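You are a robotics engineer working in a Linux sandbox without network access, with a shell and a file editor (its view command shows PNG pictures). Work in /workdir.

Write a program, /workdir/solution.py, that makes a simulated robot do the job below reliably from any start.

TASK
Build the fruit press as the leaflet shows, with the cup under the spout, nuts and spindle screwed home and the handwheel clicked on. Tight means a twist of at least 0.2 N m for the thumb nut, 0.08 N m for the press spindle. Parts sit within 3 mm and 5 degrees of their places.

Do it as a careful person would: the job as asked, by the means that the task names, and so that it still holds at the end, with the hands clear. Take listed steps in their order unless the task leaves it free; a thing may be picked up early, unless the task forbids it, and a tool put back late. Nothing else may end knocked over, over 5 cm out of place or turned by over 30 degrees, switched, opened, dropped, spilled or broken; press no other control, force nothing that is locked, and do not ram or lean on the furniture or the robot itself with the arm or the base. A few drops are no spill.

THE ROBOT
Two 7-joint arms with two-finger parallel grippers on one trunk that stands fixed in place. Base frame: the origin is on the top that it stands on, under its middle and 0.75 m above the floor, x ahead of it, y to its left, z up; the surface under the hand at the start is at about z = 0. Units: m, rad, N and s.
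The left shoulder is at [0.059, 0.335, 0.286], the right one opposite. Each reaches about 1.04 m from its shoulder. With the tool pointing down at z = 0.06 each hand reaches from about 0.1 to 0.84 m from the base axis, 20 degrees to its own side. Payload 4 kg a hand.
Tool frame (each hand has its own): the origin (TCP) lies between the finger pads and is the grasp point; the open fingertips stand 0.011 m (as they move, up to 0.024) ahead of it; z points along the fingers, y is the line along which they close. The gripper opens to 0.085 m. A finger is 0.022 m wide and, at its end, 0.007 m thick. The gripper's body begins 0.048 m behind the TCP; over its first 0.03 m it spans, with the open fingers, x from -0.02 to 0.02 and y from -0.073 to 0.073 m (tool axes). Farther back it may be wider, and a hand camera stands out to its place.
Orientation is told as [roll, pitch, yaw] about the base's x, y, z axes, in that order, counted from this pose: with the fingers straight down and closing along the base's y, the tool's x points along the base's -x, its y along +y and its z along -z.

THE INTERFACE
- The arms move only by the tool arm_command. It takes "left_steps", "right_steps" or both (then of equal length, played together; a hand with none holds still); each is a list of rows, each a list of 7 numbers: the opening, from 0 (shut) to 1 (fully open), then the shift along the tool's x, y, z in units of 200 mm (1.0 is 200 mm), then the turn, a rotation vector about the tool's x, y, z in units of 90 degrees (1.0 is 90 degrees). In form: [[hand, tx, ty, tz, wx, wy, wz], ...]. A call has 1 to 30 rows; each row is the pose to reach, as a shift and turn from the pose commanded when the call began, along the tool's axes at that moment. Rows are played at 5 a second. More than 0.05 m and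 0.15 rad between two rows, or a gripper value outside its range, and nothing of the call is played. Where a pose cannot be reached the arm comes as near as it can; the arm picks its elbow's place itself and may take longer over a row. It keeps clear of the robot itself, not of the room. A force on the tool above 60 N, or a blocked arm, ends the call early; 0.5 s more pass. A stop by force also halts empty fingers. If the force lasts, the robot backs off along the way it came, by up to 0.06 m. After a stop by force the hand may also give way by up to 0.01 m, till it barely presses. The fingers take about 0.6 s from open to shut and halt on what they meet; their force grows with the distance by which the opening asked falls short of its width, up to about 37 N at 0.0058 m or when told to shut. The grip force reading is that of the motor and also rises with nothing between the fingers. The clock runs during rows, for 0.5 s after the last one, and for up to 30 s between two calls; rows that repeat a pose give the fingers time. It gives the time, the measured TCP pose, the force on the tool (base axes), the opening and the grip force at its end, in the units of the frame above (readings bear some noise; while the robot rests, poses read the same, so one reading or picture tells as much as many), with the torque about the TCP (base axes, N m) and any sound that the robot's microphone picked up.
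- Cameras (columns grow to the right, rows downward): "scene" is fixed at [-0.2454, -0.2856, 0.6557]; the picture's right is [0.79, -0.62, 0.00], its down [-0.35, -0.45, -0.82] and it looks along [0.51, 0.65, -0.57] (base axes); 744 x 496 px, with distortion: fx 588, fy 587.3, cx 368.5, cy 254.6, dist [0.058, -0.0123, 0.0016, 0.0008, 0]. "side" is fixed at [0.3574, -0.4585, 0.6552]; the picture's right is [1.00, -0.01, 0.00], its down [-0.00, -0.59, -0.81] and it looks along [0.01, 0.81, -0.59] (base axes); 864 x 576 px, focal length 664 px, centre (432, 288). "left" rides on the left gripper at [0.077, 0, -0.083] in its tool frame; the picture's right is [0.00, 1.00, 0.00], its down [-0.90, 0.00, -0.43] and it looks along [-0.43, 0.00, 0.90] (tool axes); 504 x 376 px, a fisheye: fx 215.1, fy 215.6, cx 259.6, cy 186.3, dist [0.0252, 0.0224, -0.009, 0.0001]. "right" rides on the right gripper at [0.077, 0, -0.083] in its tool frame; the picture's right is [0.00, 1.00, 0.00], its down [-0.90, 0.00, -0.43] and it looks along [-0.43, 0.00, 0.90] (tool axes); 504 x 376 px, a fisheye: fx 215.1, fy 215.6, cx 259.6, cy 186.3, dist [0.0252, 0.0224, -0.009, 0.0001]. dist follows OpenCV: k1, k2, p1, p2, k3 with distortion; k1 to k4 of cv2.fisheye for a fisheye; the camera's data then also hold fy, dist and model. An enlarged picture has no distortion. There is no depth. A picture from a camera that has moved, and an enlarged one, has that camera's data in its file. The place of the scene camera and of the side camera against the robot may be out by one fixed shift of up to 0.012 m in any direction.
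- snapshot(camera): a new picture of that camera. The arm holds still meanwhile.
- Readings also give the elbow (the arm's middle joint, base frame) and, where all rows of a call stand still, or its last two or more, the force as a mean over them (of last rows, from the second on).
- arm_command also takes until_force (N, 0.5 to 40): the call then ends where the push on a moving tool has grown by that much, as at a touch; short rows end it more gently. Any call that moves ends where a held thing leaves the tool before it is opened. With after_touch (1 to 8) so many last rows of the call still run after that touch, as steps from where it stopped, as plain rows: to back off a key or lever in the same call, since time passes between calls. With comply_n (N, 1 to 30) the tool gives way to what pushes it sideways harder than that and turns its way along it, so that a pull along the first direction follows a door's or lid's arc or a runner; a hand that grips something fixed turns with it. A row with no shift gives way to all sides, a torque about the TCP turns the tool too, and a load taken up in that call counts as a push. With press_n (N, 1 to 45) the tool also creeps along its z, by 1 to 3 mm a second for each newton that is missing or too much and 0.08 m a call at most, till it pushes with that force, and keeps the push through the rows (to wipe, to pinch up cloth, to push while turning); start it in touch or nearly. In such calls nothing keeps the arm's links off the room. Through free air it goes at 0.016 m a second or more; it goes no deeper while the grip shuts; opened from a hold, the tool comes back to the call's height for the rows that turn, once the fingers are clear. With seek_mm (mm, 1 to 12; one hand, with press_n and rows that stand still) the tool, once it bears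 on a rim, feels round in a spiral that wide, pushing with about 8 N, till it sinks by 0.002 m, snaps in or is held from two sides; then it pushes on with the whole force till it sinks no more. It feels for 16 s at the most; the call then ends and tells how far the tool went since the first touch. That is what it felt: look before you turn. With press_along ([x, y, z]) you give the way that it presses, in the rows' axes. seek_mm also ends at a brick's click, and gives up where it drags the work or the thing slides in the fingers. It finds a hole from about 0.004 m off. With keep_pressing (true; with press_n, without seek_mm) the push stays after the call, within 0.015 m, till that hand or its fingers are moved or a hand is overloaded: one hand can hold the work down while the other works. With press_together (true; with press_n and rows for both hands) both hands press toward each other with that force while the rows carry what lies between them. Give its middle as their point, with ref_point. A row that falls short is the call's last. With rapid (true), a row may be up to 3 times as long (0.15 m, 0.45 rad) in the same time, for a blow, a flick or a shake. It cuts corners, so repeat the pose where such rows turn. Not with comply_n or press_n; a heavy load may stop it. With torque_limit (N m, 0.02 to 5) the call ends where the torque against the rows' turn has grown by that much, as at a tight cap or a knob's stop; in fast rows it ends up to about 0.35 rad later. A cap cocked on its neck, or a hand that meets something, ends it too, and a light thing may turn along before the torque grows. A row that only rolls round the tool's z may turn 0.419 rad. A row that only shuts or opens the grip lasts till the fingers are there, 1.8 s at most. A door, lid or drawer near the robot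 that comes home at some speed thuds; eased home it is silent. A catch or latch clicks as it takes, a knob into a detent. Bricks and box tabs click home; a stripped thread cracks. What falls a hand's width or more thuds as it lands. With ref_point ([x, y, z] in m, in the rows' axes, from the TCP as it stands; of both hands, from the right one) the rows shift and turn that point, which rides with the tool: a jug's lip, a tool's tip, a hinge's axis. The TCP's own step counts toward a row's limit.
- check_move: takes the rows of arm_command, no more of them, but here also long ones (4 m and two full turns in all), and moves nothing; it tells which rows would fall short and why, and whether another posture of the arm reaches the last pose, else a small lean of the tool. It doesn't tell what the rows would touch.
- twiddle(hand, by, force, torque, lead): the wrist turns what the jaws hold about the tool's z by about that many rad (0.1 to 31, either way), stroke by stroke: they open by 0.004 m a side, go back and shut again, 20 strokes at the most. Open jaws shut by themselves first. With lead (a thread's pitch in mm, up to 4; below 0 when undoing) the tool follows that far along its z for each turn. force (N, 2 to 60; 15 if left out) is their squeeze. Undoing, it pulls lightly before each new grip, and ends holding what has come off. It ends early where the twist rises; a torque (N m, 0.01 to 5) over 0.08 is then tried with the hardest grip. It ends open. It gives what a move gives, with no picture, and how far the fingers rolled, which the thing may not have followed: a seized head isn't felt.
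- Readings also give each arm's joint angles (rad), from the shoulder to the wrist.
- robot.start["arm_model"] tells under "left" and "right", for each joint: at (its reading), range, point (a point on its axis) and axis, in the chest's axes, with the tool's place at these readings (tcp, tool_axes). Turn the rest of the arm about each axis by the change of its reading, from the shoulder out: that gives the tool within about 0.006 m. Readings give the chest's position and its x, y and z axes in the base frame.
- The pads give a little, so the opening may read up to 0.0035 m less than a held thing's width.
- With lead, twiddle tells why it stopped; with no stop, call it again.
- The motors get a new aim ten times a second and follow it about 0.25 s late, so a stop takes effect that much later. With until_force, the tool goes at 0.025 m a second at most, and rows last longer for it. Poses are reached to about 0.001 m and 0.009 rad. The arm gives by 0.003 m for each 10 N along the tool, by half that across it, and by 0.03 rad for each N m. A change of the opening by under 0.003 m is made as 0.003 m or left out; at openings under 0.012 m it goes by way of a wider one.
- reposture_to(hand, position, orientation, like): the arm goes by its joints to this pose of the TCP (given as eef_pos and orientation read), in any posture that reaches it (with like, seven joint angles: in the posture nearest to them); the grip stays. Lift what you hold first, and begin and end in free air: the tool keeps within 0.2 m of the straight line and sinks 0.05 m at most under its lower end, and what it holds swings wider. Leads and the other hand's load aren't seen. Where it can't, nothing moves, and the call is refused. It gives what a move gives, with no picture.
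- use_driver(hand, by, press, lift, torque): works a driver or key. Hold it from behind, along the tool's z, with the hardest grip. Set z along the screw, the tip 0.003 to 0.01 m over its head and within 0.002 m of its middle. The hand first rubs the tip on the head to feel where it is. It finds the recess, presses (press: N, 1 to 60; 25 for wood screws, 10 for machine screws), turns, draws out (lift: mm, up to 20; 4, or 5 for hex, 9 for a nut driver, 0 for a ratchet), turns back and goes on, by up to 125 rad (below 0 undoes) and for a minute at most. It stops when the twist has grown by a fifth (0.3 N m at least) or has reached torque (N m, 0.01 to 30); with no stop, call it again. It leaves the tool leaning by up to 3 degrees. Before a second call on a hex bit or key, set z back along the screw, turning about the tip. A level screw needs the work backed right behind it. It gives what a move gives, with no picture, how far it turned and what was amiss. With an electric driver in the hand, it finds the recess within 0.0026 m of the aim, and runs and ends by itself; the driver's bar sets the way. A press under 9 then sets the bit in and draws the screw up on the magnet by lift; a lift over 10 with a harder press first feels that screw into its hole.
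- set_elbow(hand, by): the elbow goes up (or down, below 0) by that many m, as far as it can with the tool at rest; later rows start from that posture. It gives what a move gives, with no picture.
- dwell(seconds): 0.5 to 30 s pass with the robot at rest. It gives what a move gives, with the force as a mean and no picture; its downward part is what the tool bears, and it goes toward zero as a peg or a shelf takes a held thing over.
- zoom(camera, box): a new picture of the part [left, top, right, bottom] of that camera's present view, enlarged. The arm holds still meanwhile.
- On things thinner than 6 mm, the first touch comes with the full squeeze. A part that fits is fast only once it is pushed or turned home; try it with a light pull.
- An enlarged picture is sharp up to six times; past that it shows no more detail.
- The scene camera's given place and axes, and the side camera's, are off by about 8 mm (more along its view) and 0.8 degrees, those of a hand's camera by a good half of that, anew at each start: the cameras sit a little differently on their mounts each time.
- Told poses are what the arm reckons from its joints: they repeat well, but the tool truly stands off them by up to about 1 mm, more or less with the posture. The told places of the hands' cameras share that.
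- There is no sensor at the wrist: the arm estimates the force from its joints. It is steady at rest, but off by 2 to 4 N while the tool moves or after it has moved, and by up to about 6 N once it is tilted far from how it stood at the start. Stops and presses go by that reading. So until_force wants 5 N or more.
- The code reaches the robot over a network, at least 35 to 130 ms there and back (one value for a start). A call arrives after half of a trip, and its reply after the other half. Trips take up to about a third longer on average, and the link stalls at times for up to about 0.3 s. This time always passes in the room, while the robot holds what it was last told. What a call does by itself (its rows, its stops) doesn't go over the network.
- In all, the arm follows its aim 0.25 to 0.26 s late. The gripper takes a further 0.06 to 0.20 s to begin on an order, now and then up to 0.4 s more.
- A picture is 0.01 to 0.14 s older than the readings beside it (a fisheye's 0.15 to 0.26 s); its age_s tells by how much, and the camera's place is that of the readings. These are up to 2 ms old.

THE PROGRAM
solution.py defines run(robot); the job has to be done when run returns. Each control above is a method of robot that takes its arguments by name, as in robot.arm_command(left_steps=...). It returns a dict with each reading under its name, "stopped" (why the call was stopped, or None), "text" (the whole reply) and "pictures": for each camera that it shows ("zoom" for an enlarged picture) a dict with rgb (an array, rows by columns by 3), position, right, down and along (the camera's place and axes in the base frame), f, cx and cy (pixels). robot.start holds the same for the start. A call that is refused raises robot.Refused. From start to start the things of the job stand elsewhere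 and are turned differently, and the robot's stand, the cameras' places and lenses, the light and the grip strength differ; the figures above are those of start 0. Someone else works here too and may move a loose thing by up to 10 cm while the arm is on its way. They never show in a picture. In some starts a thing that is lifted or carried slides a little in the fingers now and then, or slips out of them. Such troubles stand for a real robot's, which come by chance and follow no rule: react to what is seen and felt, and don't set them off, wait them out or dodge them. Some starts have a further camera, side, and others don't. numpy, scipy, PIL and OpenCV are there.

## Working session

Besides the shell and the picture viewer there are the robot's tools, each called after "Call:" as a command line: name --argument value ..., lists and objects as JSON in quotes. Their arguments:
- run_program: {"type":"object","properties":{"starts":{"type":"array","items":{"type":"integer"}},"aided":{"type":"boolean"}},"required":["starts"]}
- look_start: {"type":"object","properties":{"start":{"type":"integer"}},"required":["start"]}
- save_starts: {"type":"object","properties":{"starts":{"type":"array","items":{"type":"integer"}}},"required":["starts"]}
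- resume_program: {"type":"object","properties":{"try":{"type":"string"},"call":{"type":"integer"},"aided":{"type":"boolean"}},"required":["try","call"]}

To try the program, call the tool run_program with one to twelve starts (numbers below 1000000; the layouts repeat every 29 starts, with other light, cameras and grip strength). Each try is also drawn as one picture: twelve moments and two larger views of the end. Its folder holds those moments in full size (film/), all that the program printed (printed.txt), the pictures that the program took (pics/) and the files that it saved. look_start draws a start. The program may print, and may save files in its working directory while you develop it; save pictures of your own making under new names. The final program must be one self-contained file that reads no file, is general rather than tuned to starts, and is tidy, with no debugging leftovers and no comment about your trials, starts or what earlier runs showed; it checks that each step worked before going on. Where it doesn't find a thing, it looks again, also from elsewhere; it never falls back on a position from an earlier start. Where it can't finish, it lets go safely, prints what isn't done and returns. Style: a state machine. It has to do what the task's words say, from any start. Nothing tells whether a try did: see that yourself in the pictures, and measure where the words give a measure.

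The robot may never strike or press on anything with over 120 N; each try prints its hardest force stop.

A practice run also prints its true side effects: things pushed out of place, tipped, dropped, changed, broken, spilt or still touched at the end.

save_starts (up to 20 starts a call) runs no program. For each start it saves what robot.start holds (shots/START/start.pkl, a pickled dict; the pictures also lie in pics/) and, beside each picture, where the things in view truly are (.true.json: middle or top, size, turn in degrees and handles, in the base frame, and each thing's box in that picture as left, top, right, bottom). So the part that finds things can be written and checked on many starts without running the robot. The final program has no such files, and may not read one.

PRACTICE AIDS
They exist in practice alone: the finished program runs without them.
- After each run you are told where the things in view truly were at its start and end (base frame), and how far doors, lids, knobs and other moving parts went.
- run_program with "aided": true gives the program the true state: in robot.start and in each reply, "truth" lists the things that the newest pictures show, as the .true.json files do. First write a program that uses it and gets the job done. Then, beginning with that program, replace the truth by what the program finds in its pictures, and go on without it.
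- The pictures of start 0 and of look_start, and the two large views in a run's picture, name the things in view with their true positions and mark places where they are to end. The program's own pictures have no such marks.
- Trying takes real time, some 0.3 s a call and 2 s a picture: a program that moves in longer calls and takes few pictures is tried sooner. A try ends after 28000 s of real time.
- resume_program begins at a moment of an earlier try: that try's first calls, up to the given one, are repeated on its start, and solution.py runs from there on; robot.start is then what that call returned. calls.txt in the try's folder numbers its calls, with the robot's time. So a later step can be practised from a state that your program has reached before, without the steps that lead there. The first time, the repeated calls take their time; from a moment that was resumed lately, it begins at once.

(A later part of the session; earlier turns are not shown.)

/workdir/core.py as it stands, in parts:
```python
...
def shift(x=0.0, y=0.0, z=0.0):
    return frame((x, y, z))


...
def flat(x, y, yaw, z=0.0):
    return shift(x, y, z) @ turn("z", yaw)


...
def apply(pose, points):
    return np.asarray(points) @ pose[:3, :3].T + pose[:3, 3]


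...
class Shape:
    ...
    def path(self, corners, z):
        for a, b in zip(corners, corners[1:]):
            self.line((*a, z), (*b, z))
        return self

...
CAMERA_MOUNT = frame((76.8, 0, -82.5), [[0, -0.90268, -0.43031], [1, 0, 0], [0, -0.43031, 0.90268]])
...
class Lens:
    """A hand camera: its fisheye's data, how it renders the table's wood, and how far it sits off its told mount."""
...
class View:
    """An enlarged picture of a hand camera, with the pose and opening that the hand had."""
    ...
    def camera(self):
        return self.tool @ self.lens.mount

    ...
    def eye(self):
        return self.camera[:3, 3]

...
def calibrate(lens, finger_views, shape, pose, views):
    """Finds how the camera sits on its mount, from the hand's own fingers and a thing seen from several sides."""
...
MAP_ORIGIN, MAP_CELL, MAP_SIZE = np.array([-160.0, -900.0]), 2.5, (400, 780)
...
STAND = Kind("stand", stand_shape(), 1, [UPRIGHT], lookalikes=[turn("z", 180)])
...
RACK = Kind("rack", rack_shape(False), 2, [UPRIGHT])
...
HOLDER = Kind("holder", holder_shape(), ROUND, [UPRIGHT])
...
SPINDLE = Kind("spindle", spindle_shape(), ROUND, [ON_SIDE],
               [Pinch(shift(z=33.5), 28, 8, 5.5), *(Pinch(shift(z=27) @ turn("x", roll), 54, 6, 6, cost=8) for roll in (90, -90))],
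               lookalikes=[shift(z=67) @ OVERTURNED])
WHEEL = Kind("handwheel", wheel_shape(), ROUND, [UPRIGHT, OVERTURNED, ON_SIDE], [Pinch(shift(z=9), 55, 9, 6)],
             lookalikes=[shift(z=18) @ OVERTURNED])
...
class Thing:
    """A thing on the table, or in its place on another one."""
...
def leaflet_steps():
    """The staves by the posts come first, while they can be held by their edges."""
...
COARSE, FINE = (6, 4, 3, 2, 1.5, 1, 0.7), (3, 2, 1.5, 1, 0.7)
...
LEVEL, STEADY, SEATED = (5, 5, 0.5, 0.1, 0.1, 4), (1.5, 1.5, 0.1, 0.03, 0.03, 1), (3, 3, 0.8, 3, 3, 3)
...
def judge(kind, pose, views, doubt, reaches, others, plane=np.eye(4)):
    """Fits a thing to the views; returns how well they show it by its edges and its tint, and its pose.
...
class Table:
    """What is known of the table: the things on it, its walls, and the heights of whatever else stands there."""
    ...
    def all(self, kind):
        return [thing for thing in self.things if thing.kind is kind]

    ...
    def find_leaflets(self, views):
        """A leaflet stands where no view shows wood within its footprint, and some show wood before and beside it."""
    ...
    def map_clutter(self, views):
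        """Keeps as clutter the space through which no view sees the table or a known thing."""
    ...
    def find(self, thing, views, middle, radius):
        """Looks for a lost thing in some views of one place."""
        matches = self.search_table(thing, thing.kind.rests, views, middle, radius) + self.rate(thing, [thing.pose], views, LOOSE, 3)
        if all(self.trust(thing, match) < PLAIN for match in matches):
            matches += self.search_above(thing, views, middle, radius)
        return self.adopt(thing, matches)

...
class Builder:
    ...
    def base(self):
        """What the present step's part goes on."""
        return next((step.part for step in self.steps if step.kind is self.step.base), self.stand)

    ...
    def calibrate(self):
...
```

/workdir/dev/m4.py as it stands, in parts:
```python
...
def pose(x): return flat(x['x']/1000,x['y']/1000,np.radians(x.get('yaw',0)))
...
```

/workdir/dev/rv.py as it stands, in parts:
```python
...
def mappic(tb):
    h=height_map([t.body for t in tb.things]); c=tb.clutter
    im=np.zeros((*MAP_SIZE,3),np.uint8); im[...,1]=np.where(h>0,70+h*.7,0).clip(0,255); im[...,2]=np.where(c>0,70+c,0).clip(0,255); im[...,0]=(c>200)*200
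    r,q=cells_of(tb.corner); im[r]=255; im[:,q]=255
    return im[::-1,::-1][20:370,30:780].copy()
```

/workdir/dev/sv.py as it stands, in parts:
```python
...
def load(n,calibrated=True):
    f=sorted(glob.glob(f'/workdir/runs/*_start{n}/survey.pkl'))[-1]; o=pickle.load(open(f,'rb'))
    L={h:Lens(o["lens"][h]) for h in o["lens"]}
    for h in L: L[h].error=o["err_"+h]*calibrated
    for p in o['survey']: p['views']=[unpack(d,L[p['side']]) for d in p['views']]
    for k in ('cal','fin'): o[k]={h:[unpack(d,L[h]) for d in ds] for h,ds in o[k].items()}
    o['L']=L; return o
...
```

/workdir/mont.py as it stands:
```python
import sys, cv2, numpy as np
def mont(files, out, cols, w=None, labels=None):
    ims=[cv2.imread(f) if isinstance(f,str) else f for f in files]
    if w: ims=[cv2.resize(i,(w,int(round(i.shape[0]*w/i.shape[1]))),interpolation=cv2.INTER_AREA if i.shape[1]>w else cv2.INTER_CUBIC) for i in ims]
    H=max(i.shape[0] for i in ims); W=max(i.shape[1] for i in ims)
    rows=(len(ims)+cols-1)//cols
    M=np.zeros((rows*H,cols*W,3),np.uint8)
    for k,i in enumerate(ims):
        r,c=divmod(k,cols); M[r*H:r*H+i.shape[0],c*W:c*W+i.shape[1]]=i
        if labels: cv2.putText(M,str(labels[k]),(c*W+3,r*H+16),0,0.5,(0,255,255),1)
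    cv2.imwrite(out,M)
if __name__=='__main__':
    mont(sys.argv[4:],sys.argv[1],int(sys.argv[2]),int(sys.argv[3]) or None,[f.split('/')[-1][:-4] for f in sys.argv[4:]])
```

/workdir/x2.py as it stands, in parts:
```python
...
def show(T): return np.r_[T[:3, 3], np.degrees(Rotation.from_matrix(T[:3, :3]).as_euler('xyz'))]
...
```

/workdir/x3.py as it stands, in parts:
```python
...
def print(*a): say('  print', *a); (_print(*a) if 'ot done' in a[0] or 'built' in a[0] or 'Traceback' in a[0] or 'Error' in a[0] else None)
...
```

View /workdir/tmp/m.png

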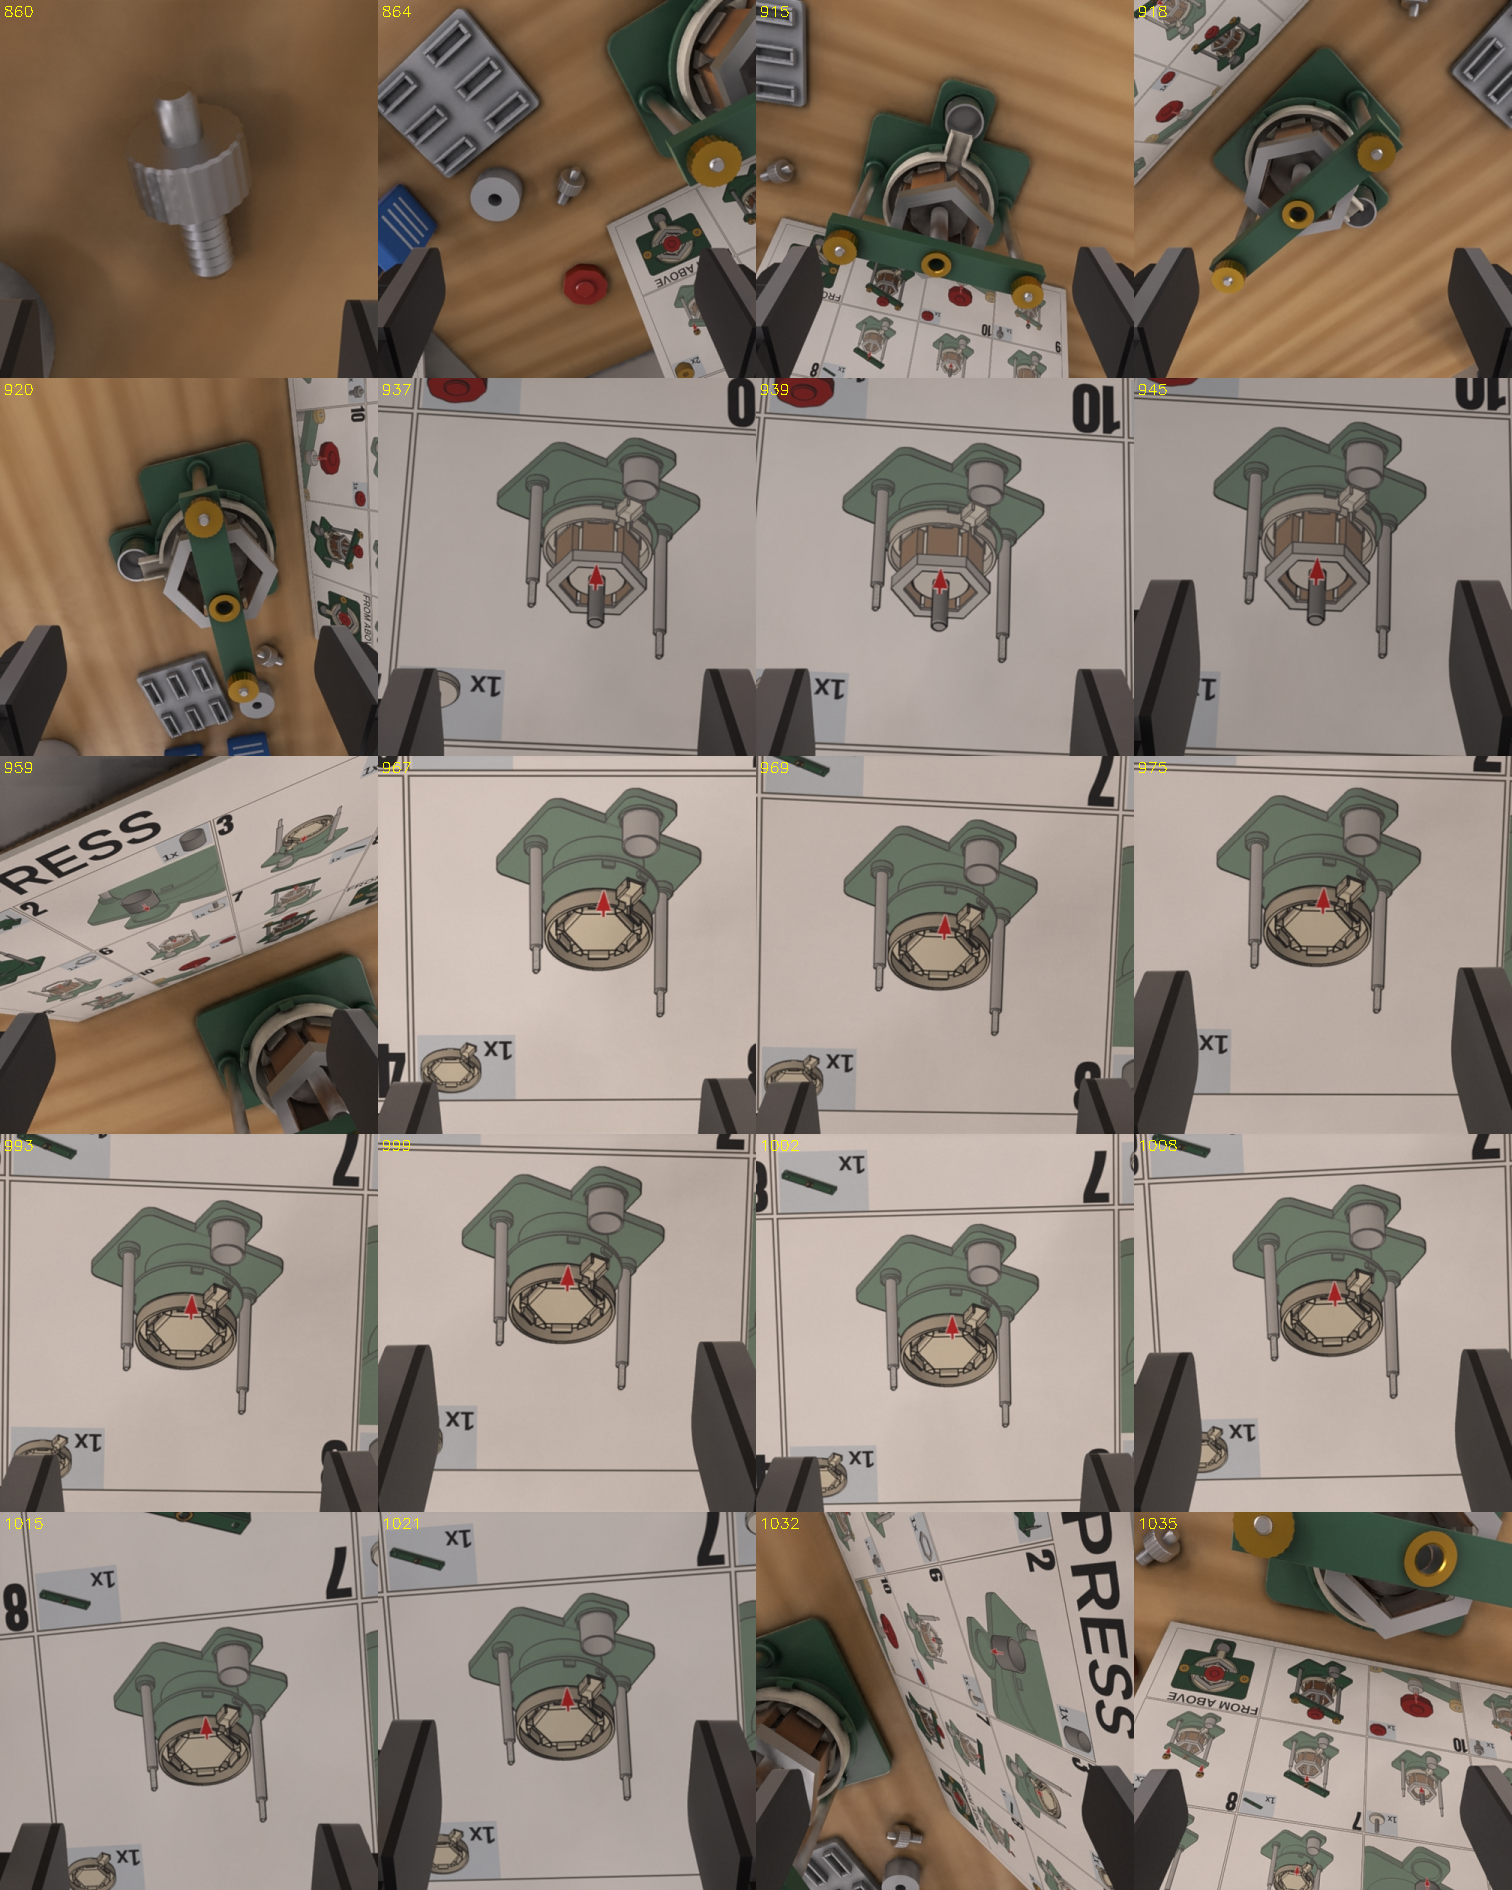

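```bash
cd /workdir; cat src/c_vision.py
```

```text
# --------------------------------------------------------------------------------------- vision

CAMERA_MOUNT = frame((76.8, 0, -82.5), [[0, -0.90268, -0.43031], [1, 0, 0], [0, -0.43031, 0.90268]])
TINTS = [("wood", 0, 0), ("oak", 0.14, 0), ("oak", 0.2, -0.2), ("oak", 0.05, 0.2), ("grey", -0.22, 0.33), ("green", -0.63, 0.15),
         ("green", -0.42, 0.26), ("red", 0.76, 0.28), ("red", 0.2, 0.38), ("brass", 0.04, -0.65), ("blue", -1.0, 0.9)]
DIRECTIONS = 8


def chroma(rgb):
    """The logarithms of red and of blue over green."""
    logs = np.log(cv2.blur(np.asarray(rgb, np.float32), (3, 3)) + 4)
    return logs[..., ::2] - logs[..., 1:2]


def direction_of(x, y):
    return np.rint(np.arctan2(y, x) * DIRECTIONS / np.pi).astype(int) % DIRECTIONS


class Lens:
    """A hand camera: its fisheye's data, how it renders the table's wood, and how far it sits off its told mount."""

    def __init__(self, picture):
        self.data, self.error = picture, np.zeros(6)
        colours = chroma(picture["rgb"]).reshape(-1, 2)
        self.wood = np.median(colours[(abs(colours - (0.35, -0.52)) < (0.25, 0.37)).all(1)], 0)

    @property
    def mount(self):
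        return CAMERA_MOUNT @ twist(self.error)

    def box_around(self, ray, half_angle):
        """The square of the fisheye picture that spans an angle (rad) to each side of a ray."""
        data = self.data
        off_axis = np.arctan2(norm(ray[:2]), ray[2])
        bent = off_axis * (1 + np.dot(data["dist"][:4], off_axis ** np.array([2, 4, 6, 8])))
        middle = np.array([data["cx"], data["cy"]]) + data["f"] * bent * ray[:2] / (norm(ray[:2]) + 1e-9)
        size = np.array(data["rgb"].shape[1::-1])
        half = np.clip(data["f"] * half_angle, size[0] / 12, size[1] / 2)
        middle = np.clip(middle, half, size - half)
        return [int(round(value)) for value in (*(middle - half), *(middle + half))]


class View:
    """An enlarged picture of a hand camera, with the pose and opening that the hand had."""

    def __init__(self, picture, lens, tcp, gap):
        left, _, right = np.linalg.svd(np.array([picture["right"], picture["down"], picture["along"]]).T)
        self.tool = frame(tcp, left @ right @ CAMERA_MOUNT[:3, :3].T)
        self.lens, self.gap = lens, gap
        self.rgb = np.asarray(picture["rgb"], np.uint8)
        self.focal, self.middle = picture["f"], np.array([picture["cx"], picture["cy"]])

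    @property
    def camera(self):
        return self.tool @ self.lens.mount

    @property
    def eye(self):
        return self.camera[:3, 3]

    @property
    def gripper(self):
        return gripper_shape(round(self.gap, 1)), self.tool

    def pixels(self, seen):
        """Pixels of points given in the camera's frame."""
        return self.middle + self.focal * seen[..., :2] / np.maximum(seen[..., 2:], 1e-3)

    def project(self, points):
        return self.pixels(apply(inv(self.camera), points))

    def inside(self, pixels, border=4):
        return ((pixels >= border) & (pixels < np.array(self.rgb.shape[1::-1]) - 1 - border)).all(-1)

    def shows(self, points, border=4):
        return self.inside(self.project(points), border)

    def scale_at(self, point):
        """Pixels for each mm."""
        return self.focal / max(apply(inv(self.camera), point)[2], 1)

    def levels(self):
        """The picture on a root scale, where dark edges count as much as bright ones."""
        return np.uint8(15.7 * np.sqrt(self.rgb + np.float32(8)) + 0.5)

    def tints(self):
        """For each pixel, the nearest of the TINTS, which are given by their chroma over that of the table's wood."""
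        colours = chroma(self.rgb) - np.float32(self.lens.wood)
        return np.uint8(np.argmin([((colours - np.float32(tint)) ** 2).sum(-1) for _, *tint in TINTS], 0))

    def tinted(self, *tints):
        """Which pixels have one of the tints; glare passes for any light one, and most readily for brass."""
        found = np.array([name in tints for name, _, _ in TINTS])[self.tints]
        if tints[0] == "brass":
            return found | (self.rgb[..., 1] > 190)
        return found | (self.rgb[..., 0] > 245) if {"brass", "grey", "oak"} & set(tints) else found

    def edge_distances(self):
        """At half size, for each direction of the normal, the distance (px of the full size) to the nearest edge."""
        image = cv2.pyrDown(self.levels)
        edges = cv2.Canny(image, 20, 40, L2gradient=True) > 0
        dx, dy = (cv2.Sobel(image, cv2.CV_32F, *order) for order in ((1, 0), (0, 1)))
        angles = np.arctan2(2 * (dx * dy).sum(-1), (dx * dx - dy * dy).sum(-1)) * DIRECTIONS / (2 * np.pi)
        masks = [edges & (abs(wrap(angles - k, DIRECTIONS)) < 0.9) for k in range(DIRECTIONS)]
        return np.uint8([2 * cv2.distanceTransform(np.uint8(~mask), cv2.DIST_L2, 3).clip(0, 127) for mask in masks])

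    def silhouette(self, bodies):
        mask, to_camera = np.zeros(self.rgb.shape[:2], np.uint8), inv(self.camera)
        for shape, pose in bodies:
            for vertices, _ in shape.solids:
                seen = apply(to_camera @ pose, vertices)
                if seen[:, 2].min() > 1:
                    cv2.fillConvexPoly(mask, cv2.convexHull(np.int32(np.rint(self.pixels(seen)).clip(-9000, 9000))), 1)
        return mask > 0

    def nearest_edges(self, pixels, normals, reach, tints):
        """Offset (px) and contrast of the best edge within reach along each normal, beside one of the tints.

        Grey things mirror other tints, so any edge will do for them.
        """
        step = max(0.5, reach / 12)
        low, high = np.int32(pixels.min(0) - 2 * reach - 6).clip(0), np.int32(pixels.max(0) + 2 * reach + 7)
        image = cv2.GaussianBlur(np.float32(self.levels[low[1]:high[1], low[0]:high[0]]), (0, 0), max(0.8, step))
        offsets = step * np.arange(-np.ceil(reach / step) - 2, np.ceil(reach / step) + 2.5)
        profile = 0
        for aside in (-3 * step, 0, 3 * step):
            starts = pixels - low + aside * normals[:, ::-1] * (1, -1)
            grid = (starts[:, None] + offsets[:, None] * normals[:, None]).astype(np.float32)
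            profile = profile + cv2.remap(image, grid, None, cv2.INTER_CUBIC, borderMode=cv2.BORDER_REPLICATE) / 3
        slope = norm(profile[:, 2:] - profile[:, :-2], axis=2)
        before, here, after, offsets = slope[:, :-2], slope[:, 1:-1], slope[:, 2:], offsets[2:-2]
        merit = np.where((here > before) & (here >= after), np.sqrt(here) * np.exp(-((offsets / reach) ** 2)), 0)
        if "grey" not in tints:
            grid = np.float32(pixels[:, None] + offsets[:, None] * normals[:, None])
            merit *= cv2.remap(cv2.dilate(np.uint8(self.tinted(*tints)), np.ones((7, 7))), grid, None, cv2.INTER_NEAREST)
        best = np.arange(len(pixels)), merit.argmax(1)
        a, b, c = before[best], here[best], after[best]
        return offsets[best[1]] + step * 0.5 * (a - c) / np.minimum(a - 2 * b + c, -1e-6), np.where(merit[best] > 0, b, 0)


def hidden(points, eye, bodies):
    """Which points lie behind or in one of the bodies."""
    found = np.zeros(len(points), bool)
    for shape, pose in bodies:
        back = inv(pose)
        found[~found] = shape.hides(apply(back, points[~found]), apply(back, eye), 0.5)
    return found


class Matches:
    """The edge points of a shape that one view shows, each paired with an edge of the picture."""

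    FAINTEST = 2.5

    def __init__(self, view, shape, pose, reach, others=()):
        self.view, camera = view, view.camera
        eye = apply(inv(pose), camera[:3, 3])
        points, along = shape.points(eye)
        to_camera = inv(camera) @ pose
        seen = apply(to_camera, points)
        shown = (seen[:, 2] > 10) & view.inside(view.pixels(seen))
        shown[shown] = ~shape.hides(points[shown], eye, -0.5)
        shown[shown] = ~hidden(apply(pose, points[shown]), view.eye, others)
        self.points, pixels = points[shown], view.pixels(seen[shown])
        tangents = view.pixels(apply(to_camera, self.points + 0.1 * along[shown])) - pixels
        self.normals = tangents[:, ::-1] * (1, -1) / (norm(tangents, axis=1)[:, None] + 1e-12)
        self.scale = view.focal / np.median(seen[shown, 2]) if shown.any() else 1.0
        self.reach = max(reach * self.scale, 1.5)
        offsets, contrast = view.nearest_edges(pixels, self.normals, self.reach, (*shape.tints, shape.trim)) if shown.any() else np.zeros((2, 0))
        self.targets = pixels + offsets[:, None] * self.normals
        self.weights = np.where(contrast > self.FAINTEST, np.minimum(contrast / 12, 1), 0)

    def linearise(self, pose):
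        """Misses (mm), their weights, and their slopes by a twist of the thing and of the camera."""
        to_camera = inv(self.view.camera) @ pose
        seen = apply(to_camera, self.points)
        misses = ((self.view.pixels(seen) - self.targets) * self.normals).sum(1)
        weights = self.weights / (1 + (misses / max(self.reach / 4, 0.5)) ** 2)
        slope = np.c_[self.normals, -(self.normals * seen[:, :2]).sum(1) / seen[:, 2]] * self.view.focal / seen[:, 2:] / self.scale
        local = slope @ to_camera[:3, :3]
        return misses / self.scale, weights, np.c_[local, np.cross(self.points, local)], -np.c_[slope, np.cross(seen, slope)]

    def agreeing(self, pose):
        """For each point, whether the picture has an edge right on it."""
        return (self.weights > 0) & (abs(self.linearise(pose)[0]) < max(1.0, 0.9 / self.scale))


def fit(shape, pose, views, doubt, reaches, others=(), plane=np.eye(4)):
    """Moves a shape onto the edges of the views; returns its pose and the share of its edges that are there.

    doubt is how far its middle may be off (3 in mm) and it may be turned (3 in degrees), along the axes of
    the plane. Its size is left a little free, so that a slight misfit does not pass for a change of distance.
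    """
    stiffness = 1 / np.r_[doubt[:3], np.radians(doubt[3:]), 0.3 / shape.radius] ** 2
    axes = frame(shape.centre, pose[:3, :3].T @ plane[:3, :3])
    turned, lever = axes[:3, :3], np.cross(np.eye(3), shape.centre)
    to_own = np.block([[turned, lever @ turned], [np.zeros((3, 3)), turned]])
    first, moved = pose, np.zeros(7)
    for reach in reaches:
        matches = [Matches(view, shape, pose, reach, [*others, view.gripper]) for view in views]
        for _ in range(4):
            system, pull = np.diag(stiffness), stiffness * moved
            for match in matches:
                misses, weights, slopes, _ = match.linearise(pose)
                slopes = np.c_[slopes @ to_own, (slopes[:, :3] * (match.points - shape.centre)).sum(1)]
                system = system + slopes.T @ (slopes * weights[:, None])
                pull = pull + slopes.T @ (weights * (misses + slopes[:, 6] * moved[6]))
            moved = moved - np.linalg.solve(system, pull)
            pose = first @ axes @ twist(moved[:6]) @ inv(axes)
    agreeing = np.concatenate([Matches(view, shape, pose, 1.6, [*others, view.gripper]).agreeing(pose) for view in views])
    return pose, agreeing.sum() / max(len(agreeing), 15)


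def edge_support(shape, views, places, attitudes, slack):
    """Yields for each attitude how well the shape's edges would lie on edges of the views at each place."""
    sights = []
    for view in views:
        to_camera = inv(view.camera)
        middles = np.float32(apply(to_camera, places))
        near = np.flatnonzero(view.inside(view.pixels(middles), -0.5 * shape.radius * view.focal / middles[:, 2:].clip(1)))
        if len(near):
            middle = places[near].mean(0)
            merits = np.float32(np.exp(-0.5 * (np.arange(256) / (slack * view.scale_at(middle))) ** 2))
            table = np.pad(merits[view.edge_distances], ((0, 0), (1, 1), (1, 1)), constant_values=-1)
            sights.append((view, to_camera, near, middle, middles[near], table))
    for attitude in attitudes:
        hits, seen = np.zeros((2, len(places)), np.float32)
        for view, to_camera, near, middle, middles, table in sights:
            points, along = shape.visible(apply(inv(attitude), view.eye - middle), 48)
            offsets, along = apply(attitude, points) @ to_camera[:3, :3].T, along @ (to_camera @ attitude)[:3, :3].T
            there = apply(to_camera, middle) + offsets
            tangents = view.pixels(there + along) - view.pixels(there)
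            x, y, z = (middles[:, axis] + np.float32(offsets[:, axis, None]) for axis in range(3))
            zoom = np.float32(view.focal / 2) / z.clip(1)
            columns = np.int32(x * zoom + np.float32(view.middle[0] / 2 + 1.5)).clip(0, table.shape[2] - 1)
            rows = np.int32(y * zoom + np.float32(view.middle[1] / 2 + 1.5)).clip(0, table.shape[1] - 1)
            layers = np.int32(direction_of(tangents[:, 1:], -tangents[:, :1]))
            found = table.take((layers * table.shape[1] + rows) * table.shape[2] + columns)
            hits[near] += found.clip(0).sum(0)
            seen[near] += (found >= 0).sum(0)
        yield hits / (seen + 12)


def calibrate(lens, finger_views, shape, pose, views):
    """Finds how the camera sits on its mount, from the hand's own fingers and a thing seen from several sides."""
    lens.error = np.zeros(6)
    shifts = np.mgrid[-9:9:0.8, -9:9:0.8, -16:16:1.5].reshape(3, -1).T
    support = 0
    for view in finger_views:
        places = view.tool[:3, 3] - shifts @ view.camera[:3, :3].T
        support = support + next(edge_support(view.gripper[0], [view], places, [frame(axes=view.tool[:3, :3])], 0.6))
    lens.error[:3] = shifts[support.argmax()]
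    stiffness = 1 / np.array([5, 5, 8, 0.015, 0.015, 0.015, 50, 50, 1.0, 0.002, 0.002, 0.5]) ** 2
    first, moved = pose, np.r_[lens.error, np.zeros(6)]
    for reach in (12, 10, 8, 6, 4, 3, 2, 1.5, 1, 1, 0.7):
        fingers = [Matches(view, *view.gripper, min(reach, 2.0)) for view in finger_views]
        matches = [Matches(view, shape, pose, reach, [view.gripper]) for view in views]
        for _ in range(4):
            system, pull = np.diag(stiffness), stiffness * moved
            for match in fingers + matches:
                on_hand = match in fingers
                misses, weights, by_thing, by_camera = match.linearise(match.view.tool if on_hand else pose)
                slopes = np.c_[by_camera, by_thing * (not on_hand)]
                weights = weights * (4 if on_hand else 0.3)
                system = system + slopes.T @ (slopes * weights[:, None])
                pull = pull + slopes.T @ (weights * misses)
            moved = moved - np.linalg.solve(system, pull)
            lens.error, pose = moved[:6], first @ twist(moved[6:])
    return pose
```

```bash
cd /workdir; cat src/d_arms.py | sed -n 55,175p; cat x3.py; cat x5.py; cat runs/043_start24/pics/865_zoom.json; ls runs/043_start24/pics | sort -n | head -12; grep -n "def spindle_shape" -A8 src/b_shapes.py; grep -n "def leaflet_shape" -A10 src/b_shapes.py
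```

```text
            shoulder = wrap(shoulder * (1, -1, 1) + (np.pi, 0, np.pi), 2 * np.pi)
    hand = ball_angles((upper @ turn("y", np.degrees(bend))).T @ tool @ turn("z", 180))
    joints = np.r_[shoulder, bend, hand] * JOINT_SIGNS[side]
    return joints if (abs(joints) < JOINT_LIMITS - 0.03).all() else None


def swivel_of(side, joints):
    elbow, wrist, _ = forward(side, joints)
    line, upper = wrist - SHOULDERS[side], elbow - SHOULDERS[side]
    aside = np.cross(line, (0, 0, 1))
    return np.degrees(np.arctan2(upper @ aside, upper @ np.cross(aside, line) / norm(line)))


class Setback(Exception):
    """Something did not go as planned."""


class Slipped(Setback):
    """The held part has left the fingers."""


class Hand:
    """One arm with its gripper and camera."""

    def __init__(self, robot, side):
        self.robot, self.side = robot, side
        self.lens = Lens(robot.start["pictures"][side])
        self.read(robot.start)
        self.aim, self.opening = self.tool, min(self.gap, FULL_OPENING)
        self.held_width = None

    def read(self, reply):
        def reading(name):
            return np.array(reply[f"{self.side}_{name}"], float)

        axes = Rotation.from_euler("xyz", reading("orientation")).as_matrix()
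        self.tool = frame(1000 * reading("eef_pos"), axes) @ DOWN
        self.joints, self.gap = reading("joint angles"), 1000 * float(reading("finger_gap"))
        self.reply = reply

    def holds(self, width):
        return max(width - 5, width / 2) < self.gap < width + 5

    def call(self, control, **arguments):
        """Works a control; afterwards the aim is where the tool is. Returns whether a stop that was asked for came."""
        self.read(getattr(self.robot, control)(**arguments))
        self.aim, stopped = self.tool, self.reply["stopped"]
        if self.held_width and (not self.holds(self.held_width) or "left the tool" in (stopped or "")):
            raise Slipped("the part slipped out of the fingers")
        if stopped and not {"until_force", "seek_mm", "torque"} & set(arguments):
            raise Setback(stopped)
        return bool(stopped)

    def play(self, poses, **options):
        """Plays one row for each pose."""
        steps = [untwist(inv(self.aim) @ pose) / np.repeat([200, np.pi / 2], 3) for pose in poses]
        rows = [[self.opening / FULL_OPENING, *map(float, step)] for step in steps]
        stopped = self.call("arm_command", **{f"{self.side}_steps": rows}, **options)
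        if not stopped and "press_n" not in options:
            self.aim = poses[-1]
        return stopped

    def move(self, goal, pace=30.0, settle=2, **options):
        """Goes straight to a pose, by about pace mm a row."""
        start, way = self.aim, untwist(inv(self.aim) @ goal)
        count = int(max(norm(way[:3]) / pace, norm(way[3:]) / 0.13)) + 1
        poses = [start @ twist(way * k / count) for k in range(1, count + 1)] + [goal] * settle
        return any(self.play(poses[first:first + 30], **options) for first in range(0, len(poses), 30))

    def feel(self, goal, force=12.0, pace=5.0):
        """Goes slowly to a pose; returns whether it touched something on the way."""
        return self.move(goal, pace, until_force=force)

    def home_in(self, goal):
        """Goes to a pose near by, and takes up what the joints' friction leaves over."""
        for _ in range(5):
            miss = untwist(inv(self.tool) @ goal)
            if norm(miss[:3]) < 0.35 and norm(miss[3:]) < 0.005:
                break
            if norm(miss[:3]) < 6:
                self.move(self.aim @ twist(miss))
            elif self.feel(self.aim @ twist(miss)):
                raise Setback("the hand touched something on its way")

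    def rise(self, height):
        self.move(raised(self.aim, height), pace=12)

    def set_opening(self, opening):
        self.opening, self.held_width = float(np.clip(opening, 0, FULL_OPENING)), None
        if abs(self.gap - self.opening) > 1.5:
            self.play([self.aim] * 3)

    def swing(self, joints, halvings=2):
        """Goes by the joints to a posture; a way that the robot refuses is cut up, and a short piece is gone straight."""
        tool = forward(self.side, joints)[2]
        angles = Rotation.from_matrix((tool @ DOWN)[:3, :3]).as_euler("xyz")
        try:
            self.call("reposture_to", hand=self.side, position=(tool[:3, 3] / 1000).tolist(), orientation=angles.tolist(), like=joints.tolist())
        except self.robot.Refused:
            if halvings:
                self.swing((self.joints + joints) / 2, halvings - 1)
                self.swing(joints, halvings - 1)
            else:
                self.move(tool)
        self.aim = tool

    def zoom(self, box):
        return View(self.robot.zoom(camera=self.side, box=box)["pictures"]["zoom"], self.lens, self.tool[:3, 3], self.gap)

    def look(self, point, radius):
        """An enlarged picture of the ball around a point."""
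        ray = apply(inv(self.tool @ self.lens.mount), point)
        return self.zoom(self.lens.box_around(ray, np.arctan2(radius, norm(ray))))

    def look_about(self):
        """Six enlarged pictures that cover what lies beyond the fingers."""
        middle = int(self.lens.data["cx"])
        return [self.zoom([middle + left, top, middle + left + 120, top + 120]) for left in (-170, -60, 50) for top in (0, 110)]

# ---- development: quiet prints, and parts let go on purpose during the swing to practise the recovery
DROP, MOST, DROP_SPAN, DROP_KINDS = 0.0, 3, (0.03, 1.0), 'cup pan stave hoop plunger yoke nut spindle handwheel'
RNG = np.random.default_rng()
_print = print
def print(*a): say('  print', *a); (_print(*a) if 'ot done' in a[0] or 'built' in a[0] or 'Traceback' in a[0] or 'Error' in a[0] else None)
_travel = Builder.travel
def travel(s, joints):
    hand = s.hand
    if hand.held_width and LOG.setdefault('drops', 0) < MOST and s.part.kind.name in DROP_KINDS and RNG.random() < DROP * (0.4 if s.part.kind is STAVE else 1):
        route = next(s.space().routes(hand.side, hand.joints, joints, s.skin()), None)
        if route:
            LOG['drops'] += 1; s.parked.discard(hand.side)
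            if route[0]: hand.move(raised(hand.aim, route[0]), settle=0)
            path = [hand.joints, *route[1]]; lengths = np.r_[0, np.cumsum([norm(forward(hand.side, a)[2][:3, 3] - forward(hand.side, b)[2][:3, 3]) + 1 for a, b in zip(path, path[1:])])]
            share = RNG.uniform(*DROP_SPAN); at = share * lengths[-1]
            for a, b, l0, l1 in zip(path, path[1:], lengths, lengths[1:]):
                if l0 < at:
                    end = a + (b - a) * min((at - l0) / (l1 - l0), 1); pieces = int((abs(end - a) / 0.9).max()) + 1
                    for k in range(1, pieces + 1): hand.swing(a + (end - a) * k / pieces)
            say('  INJECT', s.part.kind.name, '%.2f' % share, show(hand.tool @ s.hold))
            for o in (min(hand.gap + 22, 85), 0): r = s.robot.arm_command(**{f'{hand.side}_steps': [[o / 85, 0, 0, 0, 0, 0, 0]] * 4})
            hand.read(r); raise Slipped('injected')
    return _travel(s, joints)
Builder.travel = travel
_choose = Builder.choose
def choose(s):
    if s.setbacks > 11 or LOG['t'] > 2900 or time.process_time() > 1100: say('  ABORT'); _print('ABORT'); return State.FINISH
    return _choose(s)
Builder.choose = choose

# ---- development: quiet prints, and parts let go on purpose during the swing to practise the recovery
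DROP, MOST, DROP_SPAN, DROP_KINDS = 1.0, 1, (0.55, 0.85), 'hoop'
RNG = np.random.default_rng()
_print = print
def print(*a): say('  print', *a); (_print(*a) if 'ot done' in a[0] or 'built' in a[0] or 'Traceback' in a[0] or 'Error' in a[0] else None)
_travel = Builder.travel
def travel(s, joints):
    hand = s.hand
    if hand.held_width and LOG.setdefault('drops', 0) < MOST and s.part.kind.name in DROP_KINDS and RNG.random() < DROP * (0.4 if s.part.kind is STAVE else 1):
        route = next(s.space().routes(hand.side, hand.joints, joints, s.skin()), None)
        if route:
            LOG['drops'] += 1; s.parked.discard(hand.side)
            if route[0]: hand.move(raised(hand.aim, route[0]), settle=0)
            path = [hand.joints, *route[1]]; lengths = np.r_[0, np.cumsum([norm(forward(hand.side, a)[2][:3, 3] - forward(hand.side, b)[2][:3, 3]) + 1 for a, b in zip(path, path[1:])])]
            share = RNG.uniform(*DROP_SPAN); at = share * lengths[-1]
            for a, b, l0, l1 in zip(path, path[1:], lengths, lengths[1:]):
                if l0 < at:
                    end = a + (b - a) * min((at - l0) / (l1 - l0), 1); pieces = int((abs(end - a) / 0.9).max()) + 1
                    for k in range(1, pieces + 1): hand.swing(a + (end - a) * k / pieces)
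            say('  INJECT', s.part.kind.name, '%.2f' % share, show(hand.tool @ s.hold))
            for o in (min(hand.gap + 22, 85), 0): r = s.robot.arm_command(**{f'{hand.side}_steps': [[o / 85, 0, 0, 0, 0, 0, 0]] * 4})
            hand.read(r); raise Slipped('injected')
    return _travel(s, joints)
Builder.travel = travel
_choose = Builder.choose
def choose(s):
    if s.steps[8].done or s.setbacks > 7 or LOG['t'] > 2900 or time.process_time() > 1100: say('  ABORT'); _print('ABORT'); return State.FINISH
    if LOG.setdefault('flip', RNG.random() < 0.65) and not s.doubts and not s.table.lost:
        LOG['drops'] = 9; h = s.table.all(HOOP)[0]; s.step = s.steps[0]
        if h.pose[2, 2] < -0.9:
            LOG['flip'] = False; h.pose = h.pose @ HOOP.lookalikes[0]; say('  INJECT hoop flipped')
        else:
            t = s.setbacks < 2 and Planner(s.table, h).best(LOG.setdefault('home', h.pose @ HOOP.lookalikes[0]))
            if t:
                s.transfer = replace(t, final=False); s.part, h.pose = h, t.source
                return State.APPROACH
            LOG['flip'] = False; LOG['drops'] = 0
    return _choose(s)
Builder.choose = choose
{"position": [0.4288, -0.0143, 0.386], "right": [0.9779, 0.2089, -0.0003], "down": [0.1885, -0.8816, 0.4327], "along": [0.0901, -0.4233, -0.9015], "f": 490.6, "cx": 252.1, "cy": 252.7, "age_s": 0.201}000_left.json
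000_left.png
000_right.json
000_right.png
000_scene.json
000_scene.png
000_side.json
000_side.png
001_zoom.json
001_zoom.png
009_zoom.json
009_zoom.png
211:def spindle_shape():
212-    """From the tip up: thread, head and the handwheel's pin."""
213-    shape = Shape().rod(5.3, 1.5, 26).rod(14, 26, 41).rod(5, 41, 53)
214-    return shape.ring(3.8, 0).ring(14, 26).ring(14, 41).ring(3.7, 54)
215-
216-
217-def wheel_shape():
218-    return Shape("red").ring(27.3, 14).ring(27.3, 0).ring(12, 16).prism(polygon(24, 27.3), 0, 14).prism(polygon(12, 11), 14, 18)
219-
231:def leaflet_shape():
232-    """A board that leans back by 30 degrees; x points from the middle of its lower edge to its back."""
233-    shape = Shape()
234-    for x in np.arange(0, 150, 7.5):
235-        shape.prism(rectangle(x, 165, -213, 213), x * 1.732, (x + 7.5) * 1.732)
236-    return shape
237-
238-
239-def fingertip(gap):
240-    """How far the fingertips stand ahead of the TCP."""
241-    return np.sqrt(58.0**2 - (gap / 2 - 6) ** 2) - 34
```

```bash
cd /workdir; export OMP_NUM_THREADS=1 OPENCV_FOR_THREADS_NUM=1; cat build.py; grep -n zoom runs/043_start24/calls.txt | sed -n '40,62p' | tr '\n' ';'; cat runs/043_start24/pics/000_right.json; cat > dev/o24.py <<'E'
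import sys,glob,os,json,time; sys.path.insert(0,'/workdir/dev')
from rv import *
d='/workdir/runs/043_start24'
z=[int(l.split()[0]) for l in open(d+'/calls.txt') if l.strip().endswith('zoom')]
p=sorted(glob.glob(d+'/pics/*_zoom.png'),key=lambda f:int(os.path.basename(f).split('_')[0])); M=dict(zip(z,p))
def pic(f):
    j=json.load(open(f[:-4]+'.json')); j['rgb']=cv2.imread(f)[...,::-1].copy(); return j
L={s:Lens(pic(f'{d}/pics/000_{s}.png')) for s in ('left','right')}
def view(c,side='right',gap=85):
    j=pic(M[c]); v=View(j,L[side],np.zeros(3),gap); v.tool[:3,3]=1000*np.array(j['position'])-v.tool[:3,:3]@CAMERA_MOUNT[:3,3]; return v
if __name__=='__main__':
    for i,c in enumerate(z[:66]): j=pic(M[c]); print(i,c,j['position'],j['f'])
E
python3 dev/o24.py | tail -36
```

```text
import glob,sys
src=''.join(open(f).read() for f in sorted(glob.glob('/workdir/src/*.py')))
open('/workdir/core.py','w').write(src)
extra=''.join('\n'+open(f).read() for f in sys.argv[1:])
open('/workdir/solution.py','w').write(src.rstrip('\n')+'\n'+extra)
print(len(src.splitlines()),'lines')
65:65 114.3 s zoom;66:66 114.4 s zoom;69:69 121.1 s zoom;70:70 121.2 s zoom;73:73 127.3 s zoom;74:74 127.4 s zoom;77:77 134.2 s zoom;78:78 134.3 s zoom;81:81 173.1 s zoom;87:87 181.6 s zoom;96:96 194.6 s zoom;100:100 203.1 s zoom;101:101 203.3 s zoom;107:107 210.6 s zoom;108:108 211.1 s zoom;117:117 223.0 s zoom;124:124 237.0 s zoom;130:130 246.2 s zoom;137:137 262.1 s zoom;139:139 268.6 s zoom;141:141 275.2 s zoom;145:145 293.8 s zoom;147:147 298.0 s zoom;{"position": [0.3421, -0.1938, 0.4291], "right": [-0.0013, 1.0, 0.0006], "down": [0.9027, 0.0009, 0.4303], "along": [0.4303, 0.0011, -0.9026], "f": 215.1, "cx": 259.6, "cy": 186.3, "fy": 215.6, "dist": [0.0252, 0.0224, -0.009, 0.0001], "model": "fisheye",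 "age_s": 0.234}30 44 [0.2541, -0.5197, 0.5822] 640.5
31 48 [0.4383, -0.1257, 0.3548] 452.0
32 49 [0.4384, -0.1257, 0.3549] 331.3
33 52 [0.5807, 0.0204, 0.4268] 602.1
34 53 [0.5807, 0.0204, 0.4267] 489.5
35 56 [0.4226, 0.1502, 0.3544] 453.5
36 57 [0.4226, 0.1502, 0.3543] 758.9
37 60 [0.239, 0.0608, 0.4273] 591.1
38 61 [0.2391, 0.0609, 0.4273] 331.3
39 65 [0.2671, -0.0358, 0.3572] 449.5
40 66 [0.2671, -0.0358, 0.3573] 331.3
41 69 [0.4279, -0.1661, 0.4299] 596.3
42 70 [0.4279, -0.166, 0.43] 489.5
43 73 [0.5449, 0.0049, 0.3576] 459.4
44 74 [0.5448, 0.0048, 0.3577] 758.9
45 77 [0.4395, 0.1817, 0.43] 597.2
46 78 [0.4395, 0.1817, 0.43] 331.3
47 81 [0.475, 0.3149, 0.207] 1095.6
48 87 [0.4742, 0.3154, 0.1479] 837.4
49 96 [0.4735, 0.3162, 0.153] 641.0
50 100 [0.3989, 0.0094, 0.1724] 571.8
51 101 [0.399, 0.0093, 0.1725] 641.0
52 107 [0.4004, 0.0095, 0.1424] 462.1
53 108 [0.4004, 0.0095, 0.1424] 641.0
54 117 [0.3992, 0.0095, 0.174] 845.6
55 124 [0.4962, 0.2644, 0.2036] 537.3
56 130 [0.4962, 0.2656, 0.1434] 390.3
57 137 [0.2957, 0.0744, 0.3862] 492.3
58 139 [0.5814, 0.1618, 0.3855] 492.0
59 141 [0.3628, 0.3651, 0.3861] 492.3
60 145 [0.5071, 0.2009, 0.2068] 490.3
61 147 [0.5065, 0.2016, 0.1469] 329.4
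62 151 [0.5065, 0.2017, 0.1516] 178.2
63 155 [0.4779, -0.0694, 0.2217] 413.0
64 156 [0.4779, -0.0694, 0.2217] 178.6
65 157 [0.4779, -0.0694, 0.2217] 178.2
```

```bash
cd /workdir; export OMP_NUM_THREADS=1 OPENCV_FOR_THREADS_NUM=1; cat > dev/o24b.py <<'E'
from o24 import *
st=flat(418,8.5,179)
for side,cs in (('right',(48,52,56,60)),('left',(65,69,73,77))):
    vs=[view(c,side,g) for c,g in zip(cs,(85,50,20,85))]; fv=[view(c+1,side,g) for c,g in zip(cs,(85,50,20,85))]
    st=calibrate(L[side],fv,STAND.shape,st,vs); print(L[side].error,show(st))
tb=Table(); tb.corner=np.array([715.,440]); 
scans=[view(c,'left' if c<25 else 'right') for c in z[1:31]]
tb.find_leaflets(scans); print([show(t.pose) for t in tb.things])
stand=Thing(STAND,st); tb.things.append(stand); base={STAND:stand}
for s in leaflet_steps()[:-2]:
    t=Thing(s.kind,base[s.base].pose@s.place,base[s.base]); base[s.kind]=t; tb.things.append(t)
tb.things+=[Thing(RACK,flat(320.5,-244,98)),Thing(WHEEL,flat(589,-246))]
h=Thing(HOLDER,shift()); tb.lost=[h]; tb.clutter[:]=0; print(tb.find(h,[view(c) for c in (805,810,812)],np.array([430,-240,0.]),100),show(h.pose))
tb.map_clutter(scans)
blots,n=ndimage.label(tb.clutter); print(n)
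for k in range(1,n+1):
    c=MAP_ORIGIN+MAP_CELL*np.argwhere(blots==k).mean(0)
    if c[1]>-300 and c[0]<540: tb.clutter[blots==k]=0
import pickle; pickle.dump((tb.corner,tb.clutter,[(t.kind.name,t.pose) for t in tb.things],{s:L[s].error for s in L}),open('/workdir/tmp/o24.pkl','wb'))
cv2.imwrite('/workdir/tmp/m.png',mappic(tb))
E
cat > dev/o24c.py <<'E'
from o24 import *
corner,clutter,things,err=pickle.load(open('/workdir/tmp/o24.pkl','rb'))
for s in L: L[s].error=err[s]
ims=[]
for cs in ((805,810,812),(864,867,869),(915,918,920),(923,925,927),(930,932,934),(959,961,964),(1032,1035,1037)):
    tb=Table(); tb.corner,tb.clutter=corner,clutter.copy(); tb.things=[Thing(K[k],p) for k,p in things]
    vs=[max((view(c,s) for s in L),key=lambda v:judge(STAND,tb.all(STAND)[0].pose,[v],STEADY,FINE,[])[0]+0.05*(v.lens is L['right'])) for c in cs]
    A=sum(np.eye(3)-np.outer(v.camera[:3,2],v.camera[:3,2]) for v in vs); b=sum((np.eye(3)-np.outer(v.camera[:3,2],v.camera[:3,2]))@v.eye for v in vs); p=np.linalg.solve(A,b)
    t=Thing(SPINDLE,shift(464,-183,50)); tb.lost=[t]; got=[]
    old=tb.adopt; tb.adopt=lambda th,m:(got.extend(m),old(th,m))[1]
    t0=time.time(); r=tb.find(t,vs,p,210); got.sort(key=lambda m:-m[0])
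    print(cs,p.round(),r,'%.0fs'%(time.time()-t0),[(round(m,2),apply(P,SPINDLE.shape.centre).round().tolist(),round(np.degrees(np.arcsin(P[2,2])))) for m,P in got[:3]])
E
cd dev; python3 o24b.py; python3 o24c.py
```

```text
[ -0.87   4.36 -11.12   0.     0.    -0.  ] [418.14   9.66  -3.23  -0.02  -0.   179.5 ]
[-0.25  2.05  6.19  0.01 -0.    0.01] [418.15   8.75  -1.72  -0.01  -0.04 179.48]
[array([530.,  25.,   0.,   0.,   0.,   0.]), array([ 535., -680.,    0.,    0.,    0.,    0.])]Traceback (most recent call last):
  File "/workdir/dev/o24b.py", line 12, in <module>
    tb.things+=[Thing(RACK,flat(320.5,-244,98)),Thing(WHEEL,flat(589,-246))]
                                                            ~~~~^^^^^^^^^^
TypeError: flat() missing 1 required positional argument: 'yaw'
Traceback (most recent call last):
  File "/workdir/dev/o24c.py", line 2, in <module>
    corner,clutter,things,err=pickle.load(open('/workdir/tmp/o24.pkl','rb'))
                                          ~~~~^^^^^^^^^^^^^^^^^^^^^^^^^^^^^
FileNotFoundError: [Errno 2] No such file or directory: '/workdir/tmp/o24.pkl'
```

```bash
cd /workdir/dev; export OMP_NUM_THREADS=1 OPENCV_FOR_THREADS_NUM=1; sed -i 's/flat(589,-246)/flat(589,-246,0)/; s/    st=calibrate(L\[side\],fv,STAND.shape,st,vs); print/    for _ in range(2): st=calibrate(L[side],fv,STAND.shape,st,vs); st=flat(*st[:2,3],yaw_of(st))\n    print/' o24b.py; python3 o24b.py; python3 o24c.py
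```

```text
[ -0.87   4.37 -11.12   0.     0.    -0.  ] [418.14   9.66   0.     0.     0.   179.5 ]
[-0.25  2.04  6.1   0.01 -0.    0.01] [418.16   8.75   0.     0.     0.   179.48]
[array([530.,  25.,   0.,   0.,   0.,   0.]), array([ 535., -680.,    0.,    0.,    0.,    0.])]
True [ 424.98 -264.34   -2.17    0.      0.      0.22]
17
(805, 810, 812) [ 464. -181.   33.] True 15s [(np.float64(0.56), [461.0, -193.0, 15.0], 0), (np.float64(0.52), [461.0, -193.0, 15.0], 0), (np.float64(0.14), [390.0, -367.0, 14.0], 0)]
(864, 867, 869) [ 457. -194.   34.] True 14s [(np.float64(0.57), [459.0, -196.0, 14.0], 0), (np.float64(0.46), [391.0, -82.0, 160.0], 7), (np.float64(0.45), [379.0, -81.0, 164.0], -60)]
(915, 918, 920) [387.   9. 102.] True 15s [(np.float64(0.82), [579.0, 68.0, 142.0], -84), (np.float64(0.8), [579.0, 68.0, 142.0], -84), (np.float64(0.79), [579.0, 68.0, 142.0], -84)]
(923, 925, 927) [ 320. -244.   34.] True 19s [(np.float64(0.61), [430.0, -365.0, 139.0], -24), (np.float64(0.58), [433.0, -366.0, 137.0], -23), (np.float64(0.58), [431.0, -363.0, 143.0], -24)]
(930, 932, 934) [ 457. -194.   36.] False 17s [(np.float64(0.5), [462.0, -193.0, 14.0], 0), (np.float64(0.49), [453.0, -187.0, 14.0], 0), (np.float64(0.35), [306.0, -331.0, 68.0], -48)]
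(959, 961, 964) [573.  76.  25.] True 18s [(np.float64(0.67), [608.0, -51.0, 189.0], -58), (np.float64(0.64), [609.0, -51.0, 190.0], -57), (np.float64(0.58), [610.0, -57.0, 181.0], 58)]
(1032, 1035, 1037) [577. -16.  25.] True 19s [(np.float64(0.64), [428.0, -111.0, 222.0], -65), (np.float64(0.64), [404.0, -113.0, 104.0], 55), (np.float64(0.63), [405.0, -112.0, 104.0], 57)]
```

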